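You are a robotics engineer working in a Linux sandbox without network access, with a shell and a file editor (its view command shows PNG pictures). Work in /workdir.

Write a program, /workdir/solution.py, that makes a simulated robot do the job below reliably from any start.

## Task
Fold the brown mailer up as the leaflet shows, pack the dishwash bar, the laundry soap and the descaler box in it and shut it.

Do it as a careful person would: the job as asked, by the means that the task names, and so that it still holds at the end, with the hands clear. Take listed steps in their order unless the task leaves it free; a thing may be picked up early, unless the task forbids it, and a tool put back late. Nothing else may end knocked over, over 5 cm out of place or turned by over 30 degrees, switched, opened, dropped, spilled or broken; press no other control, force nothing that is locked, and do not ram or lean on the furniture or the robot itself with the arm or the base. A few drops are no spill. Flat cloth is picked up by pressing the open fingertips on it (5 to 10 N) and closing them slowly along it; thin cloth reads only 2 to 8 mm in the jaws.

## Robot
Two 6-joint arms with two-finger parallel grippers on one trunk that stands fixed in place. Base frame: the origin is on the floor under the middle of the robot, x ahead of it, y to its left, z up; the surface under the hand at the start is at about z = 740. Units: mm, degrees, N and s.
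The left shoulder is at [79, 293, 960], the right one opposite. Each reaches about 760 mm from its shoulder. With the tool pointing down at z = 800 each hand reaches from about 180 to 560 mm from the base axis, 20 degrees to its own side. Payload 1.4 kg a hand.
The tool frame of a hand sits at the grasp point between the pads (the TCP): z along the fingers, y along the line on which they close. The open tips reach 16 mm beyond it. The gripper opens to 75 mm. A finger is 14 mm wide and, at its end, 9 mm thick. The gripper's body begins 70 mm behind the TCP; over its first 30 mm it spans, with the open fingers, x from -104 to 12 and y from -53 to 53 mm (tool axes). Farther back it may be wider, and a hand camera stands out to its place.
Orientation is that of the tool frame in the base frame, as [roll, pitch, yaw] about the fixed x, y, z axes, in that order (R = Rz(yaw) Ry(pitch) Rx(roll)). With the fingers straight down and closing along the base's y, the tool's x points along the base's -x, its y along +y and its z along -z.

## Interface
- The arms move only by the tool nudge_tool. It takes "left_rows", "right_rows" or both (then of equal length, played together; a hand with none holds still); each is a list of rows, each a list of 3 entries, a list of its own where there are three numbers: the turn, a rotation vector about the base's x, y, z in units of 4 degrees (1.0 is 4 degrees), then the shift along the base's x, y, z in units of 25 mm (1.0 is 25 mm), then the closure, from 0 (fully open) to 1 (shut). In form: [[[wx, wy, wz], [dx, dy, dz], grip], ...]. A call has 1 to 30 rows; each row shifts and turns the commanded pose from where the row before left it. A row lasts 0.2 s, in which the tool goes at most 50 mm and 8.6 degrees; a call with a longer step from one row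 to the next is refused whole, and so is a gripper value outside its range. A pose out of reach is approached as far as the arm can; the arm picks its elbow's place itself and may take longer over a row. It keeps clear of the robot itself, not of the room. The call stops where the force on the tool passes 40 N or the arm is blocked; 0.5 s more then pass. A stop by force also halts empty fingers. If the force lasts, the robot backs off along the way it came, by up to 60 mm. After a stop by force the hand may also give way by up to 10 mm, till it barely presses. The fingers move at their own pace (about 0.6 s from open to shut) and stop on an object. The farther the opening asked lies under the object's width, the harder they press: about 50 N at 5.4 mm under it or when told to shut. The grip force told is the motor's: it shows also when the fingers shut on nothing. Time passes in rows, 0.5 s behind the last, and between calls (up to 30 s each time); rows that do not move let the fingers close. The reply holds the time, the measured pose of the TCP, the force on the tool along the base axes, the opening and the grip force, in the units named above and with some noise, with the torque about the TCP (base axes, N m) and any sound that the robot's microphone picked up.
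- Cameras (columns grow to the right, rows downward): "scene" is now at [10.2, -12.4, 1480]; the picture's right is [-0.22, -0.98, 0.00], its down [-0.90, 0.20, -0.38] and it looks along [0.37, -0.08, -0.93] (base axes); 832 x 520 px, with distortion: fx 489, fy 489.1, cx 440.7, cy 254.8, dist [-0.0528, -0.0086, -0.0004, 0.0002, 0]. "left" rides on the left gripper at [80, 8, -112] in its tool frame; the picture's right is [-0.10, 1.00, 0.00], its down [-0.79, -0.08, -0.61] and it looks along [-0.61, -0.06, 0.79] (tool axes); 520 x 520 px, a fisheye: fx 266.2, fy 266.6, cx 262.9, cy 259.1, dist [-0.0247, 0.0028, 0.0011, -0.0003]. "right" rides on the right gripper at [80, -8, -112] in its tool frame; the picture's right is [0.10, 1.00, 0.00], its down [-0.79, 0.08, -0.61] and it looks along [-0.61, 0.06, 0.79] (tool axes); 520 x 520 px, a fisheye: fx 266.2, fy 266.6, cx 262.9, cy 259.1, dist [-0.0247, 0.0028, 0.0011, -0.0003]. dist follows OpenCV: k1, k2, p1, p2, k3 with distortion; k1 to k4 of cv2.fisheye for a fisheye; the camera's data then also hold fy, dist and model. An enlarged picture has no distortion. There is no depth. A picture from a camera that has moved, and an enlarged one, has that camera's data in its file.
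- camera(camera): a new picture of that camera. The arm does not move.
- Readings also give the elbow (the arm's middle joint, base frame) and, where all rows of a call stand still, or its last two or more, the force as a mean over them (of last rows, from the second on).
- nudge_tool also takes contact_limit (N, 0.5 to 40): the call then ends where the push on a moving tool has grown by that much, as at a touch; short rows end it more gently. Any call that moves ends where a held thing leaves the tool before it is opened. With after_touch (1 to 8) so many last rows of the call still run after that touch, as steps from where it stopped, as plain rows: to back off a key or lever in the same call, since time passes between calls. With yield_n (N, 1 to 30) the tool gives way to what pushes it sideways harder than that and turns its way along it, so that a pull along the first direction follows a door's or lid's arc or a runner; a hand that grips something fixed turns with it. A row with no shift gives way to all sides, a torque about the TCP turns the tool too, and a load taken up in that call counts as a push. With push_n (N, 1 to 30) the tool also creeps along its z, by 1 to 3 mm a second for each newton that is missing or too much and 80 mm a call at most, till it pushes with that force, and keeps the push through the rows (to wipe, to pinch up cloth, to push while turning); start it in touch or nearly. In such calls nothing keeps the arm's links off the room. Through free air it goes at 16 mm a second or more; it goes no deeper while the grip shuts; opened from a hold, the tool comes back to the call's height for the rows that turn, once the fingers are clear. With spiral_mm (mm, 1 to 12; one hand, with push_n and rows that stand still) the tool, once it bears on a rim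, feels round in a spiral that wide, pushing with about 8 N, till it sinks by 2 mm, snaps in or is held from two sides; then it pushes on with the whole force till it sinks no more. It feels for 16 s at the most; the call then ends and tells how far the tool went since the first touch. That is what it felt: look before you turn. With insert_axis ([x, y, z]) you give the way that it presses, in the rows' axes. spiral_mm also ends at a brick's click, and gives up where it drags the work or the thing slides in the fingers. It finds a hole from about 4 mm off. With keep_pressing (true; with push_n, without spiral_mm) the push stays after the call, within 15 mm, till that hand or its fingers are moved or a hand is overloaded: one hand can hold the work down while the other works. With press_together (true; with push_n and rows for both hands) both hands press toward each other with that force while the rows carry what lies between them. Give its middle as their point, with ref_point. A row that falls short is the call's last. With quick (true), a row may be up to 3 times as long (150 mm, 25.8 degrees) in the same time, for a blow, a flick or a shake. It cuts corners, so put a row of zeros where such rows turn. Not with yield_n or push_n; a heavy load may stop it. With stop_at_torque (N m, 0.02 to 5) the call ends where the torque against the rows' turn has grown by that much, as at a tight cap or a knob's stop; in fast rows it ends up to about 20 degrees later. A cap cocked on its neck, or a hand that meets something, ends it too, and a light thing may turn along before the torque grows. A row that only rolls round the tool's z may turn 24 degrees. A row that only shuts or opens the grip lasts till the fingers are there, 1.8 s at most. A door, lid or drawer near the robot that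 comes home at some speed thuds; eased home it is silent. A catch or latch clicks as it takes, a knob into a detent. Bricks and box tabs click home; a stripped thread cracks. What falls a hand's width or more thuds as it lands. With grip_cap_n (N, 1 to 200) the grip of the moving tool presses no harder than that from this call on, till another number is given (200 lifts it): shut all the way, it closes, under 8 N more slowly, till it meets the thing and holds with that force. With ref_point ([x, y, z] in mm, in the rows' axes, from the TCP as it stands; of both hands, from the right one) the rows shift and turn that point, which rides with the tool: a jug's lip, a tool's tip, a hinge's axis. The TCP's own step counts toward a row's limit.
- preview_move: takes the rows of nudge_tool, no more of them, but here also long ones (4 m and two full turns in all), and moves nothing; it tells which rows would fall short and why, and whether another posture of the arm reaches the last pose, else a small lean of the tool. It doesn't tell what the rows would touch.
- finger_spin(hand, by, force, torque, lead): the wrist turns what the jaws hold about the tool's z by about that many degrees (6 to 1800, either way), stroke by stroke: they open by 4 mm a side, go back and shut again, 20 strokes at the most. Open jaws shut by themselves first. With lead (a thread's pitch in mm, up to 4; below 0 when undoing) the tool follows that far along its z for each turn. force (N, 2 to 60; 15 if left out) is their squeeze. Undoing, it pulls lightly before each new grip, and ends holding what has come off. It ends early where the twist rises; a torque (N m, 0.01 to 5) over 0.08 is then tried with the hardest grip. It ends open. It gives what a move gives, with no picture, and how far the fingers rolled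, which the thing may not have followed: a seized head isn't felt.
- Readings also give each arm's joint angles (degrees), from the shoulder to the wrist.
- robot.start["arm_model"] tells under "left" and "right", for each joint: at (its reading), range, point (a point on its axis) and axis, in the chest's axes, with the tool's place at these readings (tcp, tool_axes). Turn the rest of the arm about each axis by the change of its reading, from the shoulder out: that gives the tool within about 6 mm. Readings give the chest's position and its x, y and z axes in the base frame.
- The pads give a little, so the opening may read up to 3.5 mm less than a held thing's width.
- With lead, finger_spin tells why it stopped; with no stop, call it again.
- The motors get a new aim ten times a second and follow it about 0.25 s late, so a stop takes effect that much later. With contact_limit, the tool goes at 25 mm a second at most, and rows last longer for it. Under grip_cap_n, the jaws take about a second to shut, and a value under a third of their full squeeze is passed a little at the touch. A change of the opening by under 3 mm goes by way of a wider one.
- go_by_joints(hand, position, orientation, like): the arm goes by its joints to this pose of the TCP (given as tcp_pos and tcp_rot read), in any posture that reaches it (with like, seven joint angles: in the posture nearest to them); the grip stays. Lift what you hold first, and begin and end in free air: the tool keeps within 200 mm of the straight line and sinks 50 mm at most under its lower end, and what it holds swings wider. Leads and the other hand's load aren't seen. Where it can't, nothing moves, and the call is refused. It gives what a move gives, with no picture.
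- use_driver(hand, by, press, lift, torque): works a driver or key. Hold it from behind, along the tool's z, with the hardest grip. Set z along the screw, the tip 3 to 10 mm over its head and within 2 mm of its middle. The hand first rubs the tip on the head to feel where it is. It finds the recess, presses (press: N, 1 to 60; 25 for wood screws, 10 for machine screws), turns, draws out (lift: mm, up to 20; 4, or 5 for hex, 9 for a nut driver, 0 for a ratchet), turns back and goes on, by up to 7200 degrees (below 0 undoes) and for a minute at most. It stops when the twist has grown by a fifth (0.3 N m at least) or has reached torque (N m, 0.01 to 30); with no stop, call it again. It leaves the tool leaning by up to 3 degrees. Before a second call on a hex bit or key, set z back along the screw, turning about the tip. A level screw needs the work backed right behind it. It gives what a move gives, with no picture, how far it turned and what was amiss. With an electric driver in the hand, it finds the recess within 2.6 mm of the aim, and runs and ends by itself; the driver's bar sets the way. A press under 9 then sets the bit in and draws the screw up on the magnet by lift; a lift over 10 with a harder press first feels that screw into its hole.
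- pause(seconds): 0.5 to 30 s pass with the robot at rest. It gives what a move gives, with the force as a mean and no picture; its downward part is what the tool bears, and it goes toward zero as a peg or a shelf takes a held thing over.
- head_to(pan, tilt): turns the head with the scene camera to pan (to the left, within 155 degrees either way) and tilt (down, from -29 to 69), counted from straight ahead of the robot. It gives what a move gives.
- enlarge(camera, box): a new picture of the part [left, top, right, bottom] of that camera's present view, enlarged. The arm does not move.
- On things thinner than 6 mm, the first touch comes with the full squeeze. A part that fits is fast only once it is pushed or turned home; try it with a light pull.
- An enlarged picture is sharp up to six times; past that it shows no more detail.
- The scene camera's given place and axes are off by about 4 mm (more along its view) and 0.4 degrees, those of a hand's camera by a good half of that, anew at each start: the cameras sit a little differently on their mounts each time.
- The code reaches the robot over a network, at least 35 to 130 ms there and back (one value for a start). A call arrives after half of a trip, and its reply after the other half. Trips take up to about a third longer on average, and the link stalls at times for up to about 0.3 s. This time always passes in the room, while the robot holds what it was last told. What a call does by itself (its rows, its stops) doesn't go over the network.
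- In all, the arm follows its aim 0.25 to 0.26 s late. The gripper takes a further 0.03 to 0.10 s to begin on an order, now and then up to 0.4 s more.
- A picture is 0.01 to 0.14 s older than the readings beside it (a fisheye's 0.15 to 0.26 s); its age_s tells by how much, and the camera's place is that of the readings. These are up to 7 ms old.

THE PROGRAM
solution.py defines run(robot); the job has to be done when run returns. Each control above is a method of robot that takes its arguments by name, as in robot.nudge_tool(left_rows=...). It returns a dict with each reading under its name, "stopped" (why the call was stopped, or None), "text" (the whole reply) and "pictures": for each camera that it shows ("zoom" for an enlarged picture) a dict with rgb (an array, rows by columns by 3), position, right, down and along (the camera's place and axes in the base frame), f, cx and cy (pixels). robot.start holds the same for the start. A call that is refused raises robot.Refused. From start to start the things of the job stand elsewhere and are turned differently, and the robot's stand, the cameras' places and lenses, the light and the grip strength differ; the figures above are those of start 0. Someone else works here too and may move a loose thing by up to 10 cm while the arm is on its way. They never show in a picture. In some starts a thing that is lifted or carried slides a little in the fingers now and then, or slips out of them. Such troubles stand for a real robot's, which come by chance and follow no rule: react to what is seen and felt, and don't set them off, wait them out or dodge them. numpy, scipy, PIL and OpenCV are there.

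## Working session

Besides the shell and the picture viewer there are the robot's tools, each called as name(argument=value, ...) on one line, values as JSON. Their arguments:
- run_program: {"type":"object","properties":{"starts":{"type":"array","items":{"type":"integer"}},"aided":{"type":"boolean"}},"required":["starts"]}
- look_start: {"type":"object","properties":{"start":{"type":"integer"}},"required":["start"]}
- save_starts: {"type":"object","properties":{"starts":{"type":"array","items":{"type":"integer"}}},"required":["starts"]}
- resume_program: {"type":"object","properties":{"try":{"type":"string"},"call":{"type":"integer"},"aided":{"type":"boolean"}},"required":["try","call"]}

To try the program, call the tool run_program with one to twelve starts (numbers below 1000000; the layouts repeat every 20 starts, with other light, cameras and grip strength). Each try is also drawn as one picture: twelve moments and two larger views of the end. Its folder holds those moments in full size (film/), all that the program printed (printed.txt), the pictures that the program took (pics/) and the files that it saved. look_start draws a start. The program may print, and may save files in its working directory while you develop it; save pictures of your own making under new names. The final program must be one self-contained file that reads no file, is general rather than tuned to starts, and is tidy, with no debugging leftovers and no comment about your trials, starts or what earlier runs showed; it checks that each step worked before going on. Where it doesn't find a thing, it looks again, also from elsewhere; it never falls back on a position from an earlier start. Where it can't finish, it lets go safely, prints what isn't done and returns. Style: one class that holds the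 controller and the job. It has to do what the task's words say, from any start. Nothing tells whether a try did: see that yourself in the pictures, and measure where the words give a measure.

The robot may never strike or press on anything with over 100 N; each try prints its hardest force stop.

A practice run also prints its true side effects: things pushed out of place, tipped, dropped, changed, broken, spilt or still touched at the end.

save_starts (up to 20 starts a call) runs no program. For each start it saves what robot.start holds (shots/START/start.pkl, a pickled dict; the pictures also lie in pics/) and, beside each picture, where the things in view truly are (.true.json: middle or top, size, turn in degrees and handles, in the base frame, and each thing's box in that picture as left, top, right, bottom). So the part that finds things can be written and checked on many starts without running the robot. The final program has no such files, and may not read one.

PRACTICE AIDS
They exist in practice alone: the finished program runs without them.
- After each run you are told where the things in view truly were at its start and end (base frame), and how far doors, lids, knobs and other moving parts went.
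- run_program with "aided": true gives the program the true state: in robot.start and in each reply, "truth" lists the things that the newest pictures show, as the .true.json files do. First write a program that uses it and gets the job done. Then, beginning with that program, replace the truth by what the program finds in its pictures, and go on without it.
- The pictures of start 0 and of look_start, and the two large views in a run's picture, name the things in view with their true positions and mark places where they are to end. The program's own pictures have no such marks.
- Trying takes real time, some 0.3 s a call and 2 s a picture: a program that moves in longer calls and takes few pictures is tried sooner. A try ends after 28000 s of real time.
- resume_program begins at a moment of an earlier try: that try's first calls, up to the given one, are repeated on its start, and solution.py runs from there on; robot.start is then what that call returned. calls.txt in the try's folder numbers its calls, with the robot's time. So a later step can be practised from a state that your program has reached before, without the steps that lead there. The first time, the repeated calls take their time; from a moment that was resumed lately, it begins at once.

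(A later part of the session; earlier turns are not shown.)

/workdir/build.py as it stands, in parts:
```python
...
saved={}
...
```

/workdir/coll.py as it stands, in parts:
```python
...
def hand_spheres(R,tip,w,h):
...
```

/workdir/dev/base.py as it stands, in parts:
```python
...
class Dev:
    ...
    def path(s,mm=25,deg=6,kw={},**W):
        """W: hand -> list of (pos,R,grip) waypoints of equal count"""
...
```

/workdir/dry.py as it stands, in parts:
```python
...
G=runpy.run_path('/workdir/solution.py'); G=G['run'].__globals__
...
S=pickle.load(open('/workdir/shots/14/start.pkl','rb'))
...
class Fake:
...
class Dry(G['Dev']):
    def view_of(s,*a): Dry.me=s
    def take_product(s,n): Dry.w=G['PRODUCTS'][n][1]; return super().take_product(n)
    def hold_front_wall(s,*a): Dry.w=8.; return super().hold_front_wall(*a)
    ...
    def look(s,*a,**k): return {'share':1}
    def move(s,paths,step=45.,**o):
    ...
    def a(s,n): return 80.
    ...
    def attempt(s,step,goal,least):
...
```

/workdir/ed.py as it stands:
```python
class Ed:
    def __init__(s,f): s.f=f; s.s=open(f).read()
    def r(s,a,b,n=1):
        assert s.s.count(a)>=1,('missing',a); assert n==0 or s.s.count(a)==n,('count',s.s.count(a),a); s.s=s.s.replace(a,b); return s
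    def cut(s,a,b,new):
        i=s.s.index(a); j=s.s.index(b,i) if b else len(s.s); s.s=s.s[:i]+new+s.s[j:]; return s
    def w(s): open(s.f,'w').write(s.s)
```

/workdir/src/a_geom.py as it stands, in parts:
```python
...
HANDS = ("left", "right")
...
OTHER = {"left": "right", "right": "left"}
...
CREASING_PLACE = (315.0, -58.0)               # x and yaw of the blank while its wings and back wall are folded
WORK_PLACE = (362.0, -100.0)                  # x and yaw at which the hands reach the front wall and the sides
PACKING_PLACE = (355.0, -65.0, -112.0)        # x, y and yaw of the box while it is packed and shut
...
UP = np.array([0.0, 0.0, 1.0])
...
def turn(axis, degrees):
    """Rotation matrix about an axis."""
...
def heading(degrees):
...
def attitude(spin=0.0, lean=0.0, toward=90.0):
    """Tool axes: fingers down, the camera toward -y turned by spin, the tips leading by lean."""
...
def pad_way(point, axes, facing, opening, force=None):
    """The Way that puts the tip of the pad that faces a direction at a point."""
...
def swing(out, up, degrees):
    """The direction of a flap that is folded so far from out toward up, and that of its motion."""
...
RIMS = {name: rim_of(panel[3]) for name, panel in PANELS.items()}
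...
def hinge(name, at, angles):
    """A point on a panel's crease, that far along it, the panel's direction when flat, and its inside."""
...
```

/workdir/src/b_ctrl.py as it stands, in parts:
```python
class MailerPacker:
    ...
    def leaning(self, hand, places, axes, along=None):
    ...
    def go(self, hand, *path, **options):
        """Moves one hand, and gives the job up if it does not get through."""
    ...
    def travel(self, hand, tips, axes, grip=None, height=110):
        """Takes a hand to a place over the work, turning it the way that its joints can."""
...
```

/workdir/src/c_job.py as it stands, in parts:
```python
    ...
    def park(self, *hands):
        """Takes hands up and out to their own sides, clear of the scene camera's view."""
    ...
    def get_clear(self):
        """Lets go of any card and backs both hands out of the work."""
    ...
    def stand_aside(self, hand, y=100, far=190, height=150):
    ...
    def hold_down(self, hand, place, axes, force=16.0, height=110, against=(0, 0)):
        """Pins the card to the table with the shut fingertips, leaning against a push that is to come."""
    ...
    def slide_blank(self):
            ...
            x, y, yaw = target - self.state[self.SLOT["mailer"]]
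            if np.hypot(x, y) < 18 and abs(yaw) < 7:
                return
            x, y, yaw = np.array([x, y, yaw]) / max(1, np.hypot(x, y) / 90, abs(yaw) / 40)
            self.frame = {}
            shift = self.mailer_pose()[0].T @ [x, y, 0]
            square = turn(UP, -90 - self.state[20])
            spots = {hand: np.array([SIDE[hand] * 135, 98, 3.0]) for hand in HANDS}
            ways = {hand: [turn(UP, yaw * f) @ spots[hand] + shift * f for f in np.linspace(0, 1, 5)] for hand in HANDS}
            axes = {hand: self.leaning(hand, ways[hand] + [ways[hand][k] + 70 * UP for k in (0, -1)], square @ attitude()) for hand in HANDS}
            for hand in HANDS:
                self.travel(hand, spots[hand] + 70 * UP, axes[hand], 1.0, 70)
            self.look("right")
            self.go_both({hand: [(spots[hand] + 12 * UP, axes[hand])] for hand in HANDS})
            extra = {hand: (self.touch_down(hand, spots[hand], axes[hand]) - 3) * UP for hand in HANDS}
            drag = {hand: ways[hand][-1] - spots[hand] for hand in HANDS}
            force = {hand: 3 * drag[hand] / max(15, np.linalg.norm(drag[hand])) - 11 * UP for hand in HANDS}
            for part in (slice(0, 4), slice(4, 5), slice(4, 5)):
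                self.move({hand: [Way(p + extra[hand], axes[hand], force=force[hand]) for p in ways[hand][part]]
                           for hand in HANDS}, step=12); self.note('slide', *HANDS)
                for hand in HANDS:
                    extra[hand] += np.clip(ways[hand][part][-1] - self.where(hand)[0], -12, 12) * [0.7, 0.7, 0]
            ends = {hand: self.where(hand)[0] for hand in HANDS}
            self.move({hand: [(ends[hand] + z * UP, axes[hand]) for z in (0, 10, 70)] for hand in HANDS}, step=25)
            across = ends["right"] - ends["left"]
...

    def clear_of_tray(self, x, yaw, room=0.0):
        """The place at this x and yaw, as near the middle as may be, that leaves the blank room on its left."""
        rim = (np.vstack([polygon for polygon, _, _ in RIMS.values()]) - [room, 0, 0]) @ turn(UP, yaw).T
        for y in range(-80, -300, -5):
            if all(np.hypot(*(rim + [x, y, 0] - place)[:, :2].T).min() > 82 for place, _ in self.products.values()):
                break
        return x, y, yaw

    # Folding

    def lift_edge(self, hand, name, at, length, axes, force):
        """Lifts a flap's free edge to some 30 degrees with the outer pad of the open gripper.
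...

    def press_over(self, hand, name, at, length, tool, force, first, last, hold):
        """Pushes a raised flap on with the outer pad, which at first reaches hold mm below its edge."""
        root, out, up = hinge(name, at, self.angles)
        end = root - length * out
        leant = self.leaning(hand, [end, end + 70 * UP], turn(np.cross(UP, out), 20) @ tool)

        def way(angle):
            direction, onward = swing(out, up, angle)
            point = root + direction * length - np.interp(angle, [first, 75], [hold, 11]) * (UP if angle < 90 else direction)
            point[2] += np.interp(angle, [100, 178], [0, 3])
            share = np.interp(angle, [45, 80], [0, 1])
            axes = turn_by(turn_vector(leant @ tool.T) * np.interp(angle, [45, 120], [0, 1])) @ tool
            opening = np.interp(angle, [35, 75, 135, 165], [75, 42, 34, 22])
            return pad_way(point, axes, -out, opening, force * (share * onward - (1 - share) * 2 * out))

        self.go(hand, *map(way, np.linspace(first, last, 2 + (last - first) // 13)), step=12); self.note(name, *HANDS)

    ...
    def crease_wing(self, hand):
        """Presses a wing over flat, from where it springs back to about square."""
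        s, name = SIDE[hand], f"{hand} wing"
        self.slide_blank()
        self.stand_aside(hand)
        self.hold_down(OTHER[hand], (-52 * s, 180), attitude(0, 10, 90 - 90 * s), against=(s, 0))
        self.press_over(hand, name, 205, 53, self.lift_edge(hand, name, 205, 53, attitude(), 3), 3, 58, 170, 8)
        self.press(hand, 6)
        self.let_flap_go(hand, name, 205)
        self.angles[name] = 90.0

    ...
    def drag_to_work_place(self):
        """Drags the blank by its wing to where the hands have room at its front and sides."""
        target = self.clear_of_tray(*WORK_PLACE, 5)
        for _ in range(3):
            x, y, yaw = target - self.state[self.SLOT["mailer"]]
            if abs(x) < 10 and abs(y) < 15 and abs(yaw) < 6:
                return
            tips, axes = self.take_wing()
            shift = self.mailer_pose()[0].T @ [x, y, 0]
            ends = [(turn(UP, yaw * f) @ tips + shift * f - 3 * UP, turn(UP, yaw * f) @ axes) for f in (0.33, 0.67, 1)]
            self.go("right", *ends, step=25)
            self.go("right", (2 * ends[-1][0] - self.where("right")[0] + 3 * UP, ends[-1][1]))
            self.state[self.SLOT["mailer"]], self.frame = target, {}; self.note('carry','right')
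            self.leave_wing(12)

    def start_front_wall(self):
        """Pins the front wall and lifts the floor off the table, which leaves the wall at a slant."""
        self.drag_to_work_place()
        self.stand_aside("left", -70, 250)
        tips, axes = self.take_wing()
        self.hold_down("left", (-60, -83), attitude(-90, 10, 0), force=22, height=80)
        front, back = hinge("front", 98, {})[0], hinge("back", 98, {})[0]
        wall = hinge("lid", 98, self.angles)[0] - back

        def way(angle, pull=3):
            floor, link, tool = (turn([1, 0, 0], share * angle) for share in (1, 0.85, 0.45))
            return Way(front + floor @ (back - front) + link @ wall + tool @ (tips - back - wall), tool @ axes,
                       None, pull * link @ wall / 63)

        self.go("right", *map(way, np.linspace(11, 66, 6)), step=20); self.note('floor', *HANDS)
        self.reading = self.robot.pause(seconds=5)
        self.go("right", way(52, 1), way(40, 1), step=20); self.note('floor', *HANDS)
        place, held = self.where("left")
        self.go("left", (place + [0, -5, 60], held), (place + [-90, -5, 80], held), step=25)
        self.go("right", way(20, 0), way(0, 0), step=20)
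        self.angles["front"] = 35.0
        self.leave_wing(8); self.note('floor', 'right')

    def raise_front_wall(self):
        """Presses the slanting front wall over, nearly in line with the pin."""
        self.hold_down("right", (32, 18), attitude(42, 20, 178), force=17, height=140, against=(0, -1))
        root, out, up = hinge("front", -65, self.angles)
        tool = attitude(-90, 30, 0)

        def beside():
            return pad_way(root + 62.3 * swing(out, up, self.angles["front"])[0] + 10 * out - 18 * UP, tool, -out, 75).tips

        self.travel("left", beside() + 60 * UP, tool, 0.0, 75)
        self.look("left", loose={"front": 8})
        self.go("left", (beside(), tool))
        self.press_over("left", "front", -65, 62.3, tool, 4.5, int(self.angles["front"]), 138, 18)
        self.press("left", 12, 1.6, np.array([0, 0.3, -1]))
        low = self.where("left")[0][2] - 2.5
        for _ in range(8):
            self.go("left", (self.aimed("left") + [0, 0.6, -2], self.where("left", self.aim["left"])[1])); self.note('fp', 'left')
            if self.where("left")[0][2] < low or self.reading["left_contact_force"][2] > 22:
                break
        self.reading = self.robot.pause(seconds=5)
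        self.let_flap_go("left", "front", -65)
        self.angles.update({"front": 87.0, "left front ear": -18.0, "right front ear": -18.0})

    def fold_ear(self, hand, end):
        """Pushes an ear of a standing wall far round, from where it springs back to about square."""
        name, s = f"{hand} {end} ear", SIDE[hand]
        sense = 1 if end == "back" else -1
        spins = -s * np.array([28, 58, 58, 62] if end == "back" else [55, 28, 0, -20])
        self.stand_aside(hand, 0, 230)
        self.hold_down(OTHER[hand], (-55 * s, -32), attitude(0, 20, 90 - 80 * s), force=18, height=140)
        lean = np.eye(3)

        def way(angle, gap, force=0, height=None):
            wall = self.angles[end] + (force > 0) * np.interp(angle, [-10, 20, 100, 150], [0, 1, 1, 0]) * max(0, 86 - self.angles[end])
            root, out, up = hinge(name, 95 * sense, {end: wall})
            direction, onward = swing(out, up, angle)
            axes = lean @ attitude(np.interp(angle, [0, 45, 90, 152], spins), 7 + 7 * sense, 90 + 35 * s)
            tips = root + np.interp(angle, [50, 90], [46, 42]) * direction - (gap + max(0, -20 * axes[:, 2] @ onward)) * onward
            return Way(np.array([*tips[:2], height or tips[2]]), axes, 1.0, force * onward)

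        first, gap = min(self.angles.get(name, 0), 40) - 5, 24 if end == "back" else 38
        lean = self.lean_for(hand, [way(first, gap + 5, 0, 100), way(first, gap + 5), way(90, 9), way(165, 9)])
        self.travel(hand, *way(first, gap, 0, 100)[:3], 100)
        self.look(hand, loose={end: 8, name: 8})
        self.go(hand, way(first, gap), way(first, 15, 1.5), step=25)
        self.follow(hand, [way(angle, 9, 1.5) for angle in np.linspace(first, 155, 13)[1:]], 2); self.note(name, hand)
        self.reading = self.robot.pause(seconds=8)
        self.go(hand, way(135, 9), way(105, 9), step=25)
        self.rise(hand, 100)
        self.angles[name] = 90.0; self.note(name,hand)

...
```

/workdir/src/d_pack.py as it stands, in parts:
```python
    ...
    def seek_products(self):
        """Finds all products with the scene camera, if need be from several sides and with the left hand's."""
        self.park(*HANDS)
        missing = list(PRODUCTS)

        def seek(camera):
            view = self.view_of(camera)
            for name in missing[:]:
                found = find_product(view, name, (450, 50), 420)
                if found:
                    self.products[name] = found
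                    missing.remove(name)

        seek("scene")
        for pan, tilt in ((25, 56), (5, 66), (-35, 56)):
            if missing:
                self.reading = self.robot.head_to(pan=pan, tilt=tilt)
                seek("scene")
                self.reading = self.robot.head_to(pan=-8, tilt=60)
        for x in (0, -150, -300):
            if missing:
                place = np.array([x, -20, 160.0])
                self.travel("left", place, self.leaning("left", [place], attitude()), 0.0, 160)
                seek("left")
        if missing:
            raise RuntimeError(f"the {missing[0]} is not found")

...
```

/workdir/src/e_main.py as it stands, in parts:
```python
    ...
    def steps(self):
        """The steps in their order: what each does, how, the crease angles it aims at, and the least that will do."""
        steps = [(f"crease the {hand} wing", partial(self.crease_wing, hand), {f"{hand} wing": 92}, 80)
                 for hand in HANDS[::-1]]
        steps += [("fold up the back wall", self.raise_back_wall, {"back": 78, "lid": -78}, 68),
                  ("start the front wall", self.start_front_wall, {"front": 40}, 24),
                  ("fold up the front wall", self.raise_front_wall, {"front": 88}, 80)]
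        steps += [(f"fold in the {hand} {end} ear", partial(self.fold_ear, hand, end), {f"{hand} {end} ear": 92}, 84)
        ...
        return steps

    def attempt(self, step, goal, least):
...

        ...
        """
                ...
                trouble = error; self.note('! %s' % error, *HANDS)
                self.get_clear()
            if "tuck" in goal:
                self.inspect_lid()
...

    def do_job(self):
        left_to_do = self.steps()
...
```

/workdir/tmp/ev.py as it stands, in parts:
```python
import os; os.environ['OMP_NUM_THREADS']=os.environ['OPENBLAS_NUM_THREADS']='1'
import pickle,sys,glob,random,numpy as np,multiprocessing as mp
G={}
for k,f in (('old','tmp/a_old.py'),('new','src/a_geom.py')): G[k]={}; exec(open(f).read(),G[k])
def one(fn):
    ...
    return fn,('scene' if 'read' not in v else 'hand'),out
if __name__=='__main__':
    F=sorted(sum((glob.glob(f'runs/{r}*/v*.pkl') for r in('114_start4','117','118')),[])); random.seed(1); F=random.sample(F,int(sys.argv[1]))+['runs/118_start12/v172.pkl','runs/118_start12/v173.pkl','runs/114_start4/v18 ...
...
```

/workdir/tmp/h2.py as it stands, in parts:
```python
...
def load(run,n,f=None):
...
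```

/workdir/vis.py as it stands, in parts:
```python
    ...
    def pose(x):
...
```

```bash
cd /workdir && cat > tmp/pl.py <<'E'
import sys; sys.path.insert(0,'/workdir')
import pickle,glob,numpy as np,coll
from scipy.spatial.transform import Rotation as Rot
def plate(R,p,w,h): return min((round(np.hypot(max(q[0][0]-171,0),max(q[0][2]-828,0))-q[1],1),q[2]) for q in coll.hand_spheres(R,p+16*R[:,2],w,h))
out=[]
for f in sorted(glob.glob('runs/*/log.pkl')):
    if int(f[5:8])<60: continue
    best=None
    for i,t,r in (e for e in pickle.load(open(f,'rb')) if len(e)==3):
        for h in('left','right'):
            if h+'_tcp_pos' not in r or r[h+'_tcp_pos'][0]>290 or r[h+'_tcp_pos'][2]>880: continue
            c=plate(Rot.from_euler('xyz',r[h+'_tcp_rot'],degrees=True).as_matrix(),np.array(r[h+'_tcp_pos']),r[h+'_gripper_width'],h)
            met=any(l.startswith(h) and "robot's body" in l for l in r['text'].split('\n'))
            if met: print(f[5:17],i,h,'MET',c,r[h+'_tcp_pos'],r[h+'_tcp_rot'])
            elif best is None or c<best[0]: best=(c,i,h,r[h+'_tcp_pos'],r[h+'_tcp_rot'])
    if best and best[0][0]<24: print(f[5:17],'free',*best)
E
python3 tmp/pl.py | cut -c1-150
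```

```text
075_start14/ 215 right MET (np.float64(25.9), 'cam') [288.6, -433.3, 796.6] [165.6, 21.5, 165.1]
087_start14/ free (np.float64(17.0), 'cam') 220 right [284.7, -387.6, 757.2] [157.7, 3.3, 168.5]
088_start14/ free (np.float64(19.6), 'cam') 220 right [285.2, -384.2, 756.6] [160.4, 3.2, 169.2]
092_start14/ free (np.float64(20.9), 'cam') 224 right [285.8, -385.7, 756.5] [161.0, 3.0, 169.6]
104_start14/ 225 right MET (np.float64(-0.1), 'cam') [281.9, -388.4, 757.0] [143.7, 2.9, 168.1]
104_start14/ free (np.float64(-0.4), 'cam') 224 right [281.7, -389.1, 757.0] [143.6, 2.9, 168.0]
105_start14/ free (np.float64(21.6), 'cam') 224 right [281.6, -385.1, 757.6] [147.6, -7.9, 151.1]
107_start14/ free (np.float64(22.3), 'cam') 224 right [282.4, -384.9, 757.8] [147.6, -8.0, 151.1]
113_start2/l 278 right MET (np.float64(26.6), 'cam') [264.9, -352.0, 765.4] [147.4, -8.0, 155.0]
113_start2/l 294 right MET (np.float64(29.3), 'cam') [261.6, -351.4, 767.6] [147.9, -7.9, 155.3]
113_start2/l 310 right MET (np.float64(31.1), 'cam') [258.2, -354.2, 769.2] [147.6, -8.4, 155.0]
113_start2/l 326 right MET (np.float64(31.7), 'cam') [254.6, -349.4, 770.1] [147.6, -8.1, 155.6]
114_start1/l free (np.float64(21.2), 'fin') 389 left [234.8, 181.6, 770.6] [-168.7, 18.3, 88.5]
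118_start11/ 255 right MET (np.float64(15.0), 'fin') [199.5, -234.9, 795.1] [-177.0, -0.7, 106.6]
118_start11/ 274 right MET (np.float64(16.0), 'fin') [200.5, -234.3, 794.5] [-176.6, -0.2, 105.5]
118_start11/ 293 right MET (np.float64(15.5), 'fin') [200.0, -233.0, 793.4] [-176.6, -0.8, 106.1]
118_start11/ 312 right MET (np.float64(14.2), 'fin') [198.6, -234.1, 794.0] [-176.4, -0.6, 105.4]
118_start11/ free (np.float64(14.0), 'fin') 315 right [198.4, -234.2, 794.0] [-176.4, -0.6, 105.5]
```

```bash
cd /workdir && cat > tmp/e.py <<'E'
from ed import Ed
e=Ed('dry.py')
e.r('''        for h in pose:
            R,p=pose[h]; c=min(np.hypot(max(q[0][0]-171,0),max(q[0][2]-828,0))-q[1] for q in coll.hand_spheres(R,p+16*R[:,2],r[h+'_gripper_width'],h))
            if c<18 and kw.get(h+'_rows'): bad[h+' plate']=round(c)
''','''            for h in pose:
                R,p=pose[h]
                if p[0]>320 or p[2]>900 or not kw.get(h+'_rows'): continue
                c=min(np.hypot(max(q[0][0]-171,0),max(q[0][2]-828,0))-q[1] for q in coll.hand_spheres(R,p+16*R[:,2],r[h+'_gripper_width'],h))
                if c<19: bad[h+' plate']=min(round(c),bad.get(h+' plate',99))
''')
e.r("import json,glob\nif G['SAVED']:","import json,glob\nif __name__!='__main__': pass\nelif G['SAVED']:")
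e.r("LIMIT=int(sys.argv[1]) if len(sys.argv)>1 else 32","LIMIT=int(sys.argv[1]) if __name__=='__main__' else 28")
e.w()
e=Ed('src/c_job.py')
e.r('24 if end == "back" else 38','24 if end == "back" else 30')
e.w()
e=Ed('src/b_ctrl.py')
e.r('best["share"] < 0.55','best["share"] < 0.5')
e.r('((15, 0.7), (5, 0.55))','((15, 0.7), (5, 0.5))')
e.w()
E
PYTHONPATH=. python3 tmp/e.py; cat > scan.py <<'E'
# scan.py tags x,x,.. y,y,.. yaw,yaw,..  : which steps fail in reach or clearance at these places
import os; os.environ['OMP_NUM_THREADS']=os.environ['OPENBLAS_NUM_THREADS']='1'
import sys,io,re,contextlib,multiprocessing as mp,itertools
import dry; from dry import *
STEPS=G['STEPS']
class Fixed(Dry):
    def slide_blank(s): pass
    def drag_to_work_place(s,*a,**k): pass
def one(a):
    tag,M=a; f=Fake(); d=Fixed(f); f.d=d; d.key=None; d.tag=tag; d.products={n:(np.array([450,250-85*k,752.]),0.) for k,n in enumerate(G['PRODUCTS'])}
    d.state[18:]=M; d.park('left','right'); S=d.steps()
    for st in S[:STEPS.index(tag)]: d.angles.update(st[2])
    if STEPS.index(tag)>2: d.angles.update(back=68 if STEPS.index(tag)<11 else 87,lid=-68 if STEPS.index(tag)<15 else -5)
    if tag=='front': d.angles['front']=24
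    if STEPS.index(tag)>4:
        for n in('left front ear','right front ear'): d.angles.setdefault(n,-18)
        d.angles['front']=87 if STEPS.index(tag)!=9 else 79
    o=io.StringIO()
    with contextlib.redirect_stdout(o): d.attempt(*S[STEPS.index(tag)][1:])
    t=o.getvalue(); r=''
    if 'GAVE UP' in t: r+='X'+('l' if 'left hand' in t else 'r')
    if "('row'" in t: r+='R'
    P=[int(x) for x in re.findall(r"plate': (-?\d+)",t)]; N=[int(x) for x in re.findall(r"near \((-?\d+)",t)]
    if P: r+=f'p{min(P)}'
    if N: r+=f'n{min(N)}'
    if os.environ.get('V') and r: print(tag,M,t)
    return f'{tag}:{r}' if r else ''
if __name__=='__main__':
    tags=sys.argv[1].split(','); X,Y,W=([float(v) for v in a.split(',')] for a in sys.argv[2:5])
    Ms=list(itertools.product(X,Y,W)); R=mp.Pool(2).map(one,[(t,M) for M in Ms for t in tags],1)
    for k,M in enumerate(Ms): print(*map(int,M),'|',*filter(None,R[k*len(tags):(k+1)*len(tags)]))
E
python3 build.py x1; time python3 scan.py wr,wl,z 300,335 -110,-200,-240,-270 -52,-64,-76
```

```text
300 -110 -52 | z:p9
300 -110 -64 | z:p10
300 -110 -76 | z:p16
300 -200 -52 | z:p9
300 -200 -64 | z:p10
300 -200 -76 | z:p16
300 -240 -52 | z:p9
300 -240 -64 | z:p10
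300 -240 -76 | z:p16
300 -270 -52 | z:p7
300 -270 -64 | wl:Xl z:p8
300 -270 -76 | wl:Xl z:p16
335 -110 -52 |
335 -110 -64 |
335 -110 -76 |
335 -200 -52 | wl:n26
335 -200 -64 |
335 -200 -76 |
335 -240 -52 | wl:n26
335 -240 -64 |
335 -240 -76 |
335 -270 -52 | wl:Xl
335 -270 -64 | wl:Xl
335 -270 -76 | wl:Xl
real	0m23.134s
user	0m44.543s
sys	0m0.630s
```

```bash
cd /workdir && cat > tmp/tg.py <<'E'
import sys; sys.path.insert(0,'/workdir'); sys.argv=['x']
import dry; from dry import *
for k in range(20):
    TRUE={}
    for fn in glob.glob(f'/workdir/shots/{k}/pics/*.true.json'):
        D=json.load(open(fn))
        for t in (D if isinstance(D,list) else D.get('things',D)): TRUE[t['name']]=t['centre'][:2]+[t['yaw']] if 'centre' in t and 'yaw' in t else None
    d=Dry(Fake()); d.products={n:(np.array([*TRUE[n][:2],752.]),0) for n in G['PRODUCTS']}
    print(k,TRUE['brown mailer'],TRUE.get('picking tray'),[d.clear_of_tray(315,y)[1] for y in(-58,-66,-74)],[d.clear_of_tray(362,y,5)[1] for y in(-100,-95)])
E
python3 tmp/tg.py; time python3 scan.py start,front,lfe,lbe,rfe,rbe,stood,right 348,362,376 -80,-220 -92,-99,-106
```

```text
0 [272.0, -117.0, -77.0] [446.0, 189.0, 98.0] [-145, -125, -135] [-160, -155]
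1 [221.0, -178.0, -94.0] [317.0, 180.0, -91.0] [-150, -135, -150] [-150, -150]
2 [325.0, -84.0, -100.0] [486.0, 230.0, 94.0] [-105, -85, -80] [-105, -105]
3 [286.0, -107.0, -83.0] [373.0, 280.0, 89.0] [-80, -80, -80] [-80, -80]
4 [285.0, -275.0, -74.0] None [-155, -145, -145] [-155, -150]
5 [302.0, -256.0, -55.0] None [-175, -195, -195] [-190, -190]
6 [282.0, -136.0, -116.0] [352.0, 254.0, -105.0] [-105, -80, -80] [-90, -95]
7 [284.0, -142.0, -83.0] [346.0, 203.0, -100.0] [-145, -120, -120] [-135, -140]
8 [235.0, -159.0, -92.0] [345.0, 267.0, 74.0] [-90, -80, -80] [-80, -85]
9 [383.0, -268.0, -71.0] None [-260, -230, -210] [-155, -165]
10 [306.0, -153.0, -72.0] [520.0, 291.0, 87.0] [-80, -80, -80] [-80, -80]
11 [285.0, -186.0, -88.0] None [-130, -125, -110] [-125, -125]
12 [376.0, -54.0, -97.0] None [-150, -135, -105] [-80, -80]
13 [332.0, -106.0, -83.0] [431.0, 230.0, 75.0] [-110, -95, -85] [-95, -95]
14 [324.0, -141.0, -85.0] None [-125, -95, -130] [-145, -145]
15 [320.0, -86.0, -61.0] [357.0, 256.0, -102.0] [-95, -80, -80] [-85, -85]
16 [271.0, -28.0, -122.0] None [-80, -80, -80] [-80, -80]
17 [333.0, -169.0, -89.0] None [-195, -170, -160] [-170, -175]
18 [266.0, -117.0, -72.0] [426.0, 241.0, 79.0] [-95, -80, -80] [-80, -85]
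19 [432.0, -200.0, -97.0] None [-190, -185, -160] [-185, -185]
348 -80 -92 |
348 -80 -99 |
348 -80 -106 | rfe:p9
348 -220 -92 | lfe:Xl
348 -220 -99 |
348 -220 -106 | rfe:p9
362 -80 -92 |
362 -80 -99 |
362 -80 -106 |
362 -220 -92 |
362 -220 -99 |
362 -220 -106 |
376 -80 -92 |
376 -80 -99 |
376 -80 -106 |
376 -220 -92 |
376 -220 -99 |
376 -220 -106 |
real	0m36.592s
user	1m10.913s
sys	0m1.027s
```

```bash
cd /workdir && cat > tmp/e.py <<'E'
from ed import Ed
Ed('src/a_geom.py').r('WORK_PLACE = (362.0, -100.0)','WORK_PLACE = (368.0, -98.0) ').w()
e=Ed('src/c_job.py')
e.cut('    def clear_of_tray','    # Folding','''    def clear_of_tray(self, x, yaw, room=0.0):
        """A place at this x, as near the middle and this yaw as may be, that leaves the blank room on its left."""
        rim = np.vstack([polygon for polygon, _, _ in RIMS.values()]) - [room, 0, 0]
        for y, turned in [(y, yaw) for y in range(-80, -215, -5)] + [(-215, yaw - less) for less in range(0, 24, 2)]:
            placed = rim @ turn(UP, turned).T + [x, y, 0]
            if all(np.hypot(*(placed - place)[:, :2].T).min() > 82 for place, _ in self.products.values()):
                break
        return x, y, turned

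''')
e.r('turn(UP, yaw * f) @ spots[hand] + shift * f for f in np.linspace(0, 1, 5)]','turn(UP, yaw * f) @ spots[hand] + shift * f**0.6 for f in np.linspace(0, 1, 5)]')
e.r('force = {hand: 3 * drag[hand]','force = {hand: 5 * drag[hand]')
e.r('''    def press_over(self''','''    def get_behind(self, hand, name, at, length, axes):
        """Lowers the outer pad behind a flap that stands at a slant; gives the tool's axes."""
        root, out, up = hinge(name, at, self.angles)

        def beside(tool):
            edge = root + length * swing(out, up, self.angles[name])[0]
            return pad_way(edge + 10 * out - min(18, edge[2] - 6) * UP, tool, -out, 75).tips

        tool = self.leaning(hand, [beside(axes), beside(axes) + 60 * UP], axes, np.cross(UP, out))
        self.travel(hand, beside(tool) + 60 * UP, tool, 0.0, 75)
        self.look(hand, loose={name: 8})
        self.go(hand, (beside(tool), tool))
        return tool

    def press_over(self''')
e.r('''        end = root - length * out
''','''        end, hold = root - length * out, min(hold, length * heading(first)[1] - 4)
''')
e.r('''        self.press_over(hand, name, 205, 53, self.lift_edge(hand, name, 205, 53, attitude(), 3), 3, 58, 170, 8)
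''','''        if self.angles.get(name, 0.0) < 25:
            tool, first = self.lift_edge(hand, name, 205, 53, attitude(), 3), 58
        else:
            tool, first = self.get_behind(hand, name, 205, 53, attitude()), int(self.angles[name])
        self.press_over(hand, name, 205, 53, tool, 3, first, 170, 8)
''')
e.cut('''        root, out, up = hinge("front", -65, self.angles)
        tool = attitude(-90, 30, 0)''','        self.press_over("left", "front"','''        tool = self.get_behind("left", "front", -65, 62.3, attitude(-90, 30, 0))
''')
e.r('(-60, -83), attitude(-90, 10, 0), force=22','(-60, -86), attitude(-90, 10, 0), force=21')
e.r('np.linspace(11, 66, 6)','np.linspace(10, 70, 7)')
e.r('if abs(x) < 10 and abs(y) < 15 and abs(yaw) < 6:','if abs(x) < 14 and abs(y) < 18 and abs(yaw) < 7:')
e.r('''        self.stand_aside(hand, 0, 230)
        self.hold_down(OTHER''','''        self.drag_to_work_place()
        self.stand_aside(hand, 0, 230)
        self.hold_down(OTHER''')
e.w()
e=Ed('src/e_main.py')
e.r('{f"{hand} wing": 92}, 80)','{f"{hand} wing": 92}, 65)').r('{"front": 40}, 24)','{"front": 27}, 17)')
e.r('''            self.get_clear()
        else:''','''            self.give_up()
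        else:''')
e.r('''    def do_job(self):''','''    def give_up(self):
        """Leaves nothing in the hands and takes them out of the work, as far as they can still move."""
        for action in ([self.put_back] if self.carried else []) + [self.get_clear, partial(self.park, *HANDS)]:
            try:
                action()
            except (RuntimeError, self.robot.Refused) as trouble:
                print(f"While letting go: {trouble}.")

    def do_job(self):''')
e.w()
E
PYTHONPATH=. python3 tmp/e.py; python3 build.py x1; python3 scan.py wr,wl,z 312,335 -200,-230 -68,-80; python3 scan.py start,front,lfe,lbe,rfe,rbe,stood,right 354,382 -80,-210 -91,-105;  python3 dry.py 28 9 12
```

```text
312 -200 -68 |
312 -200 -80 |
312 -230 -68 |
312 -230 -80 |
335 -200 -68 |
335 -200 -80 |
335 -230 -68 |
335 -230 -80 |
354 -80 -91 |
354 -80 -105 | rfe:p17
354 -210 -91 | lfe:Xl
354 -210 -105 | rfe:p17
382 -80 -91 |
382 -80 -105 |
382 -210 -91 |
382 -210 -105 |
start 9
start 12
```

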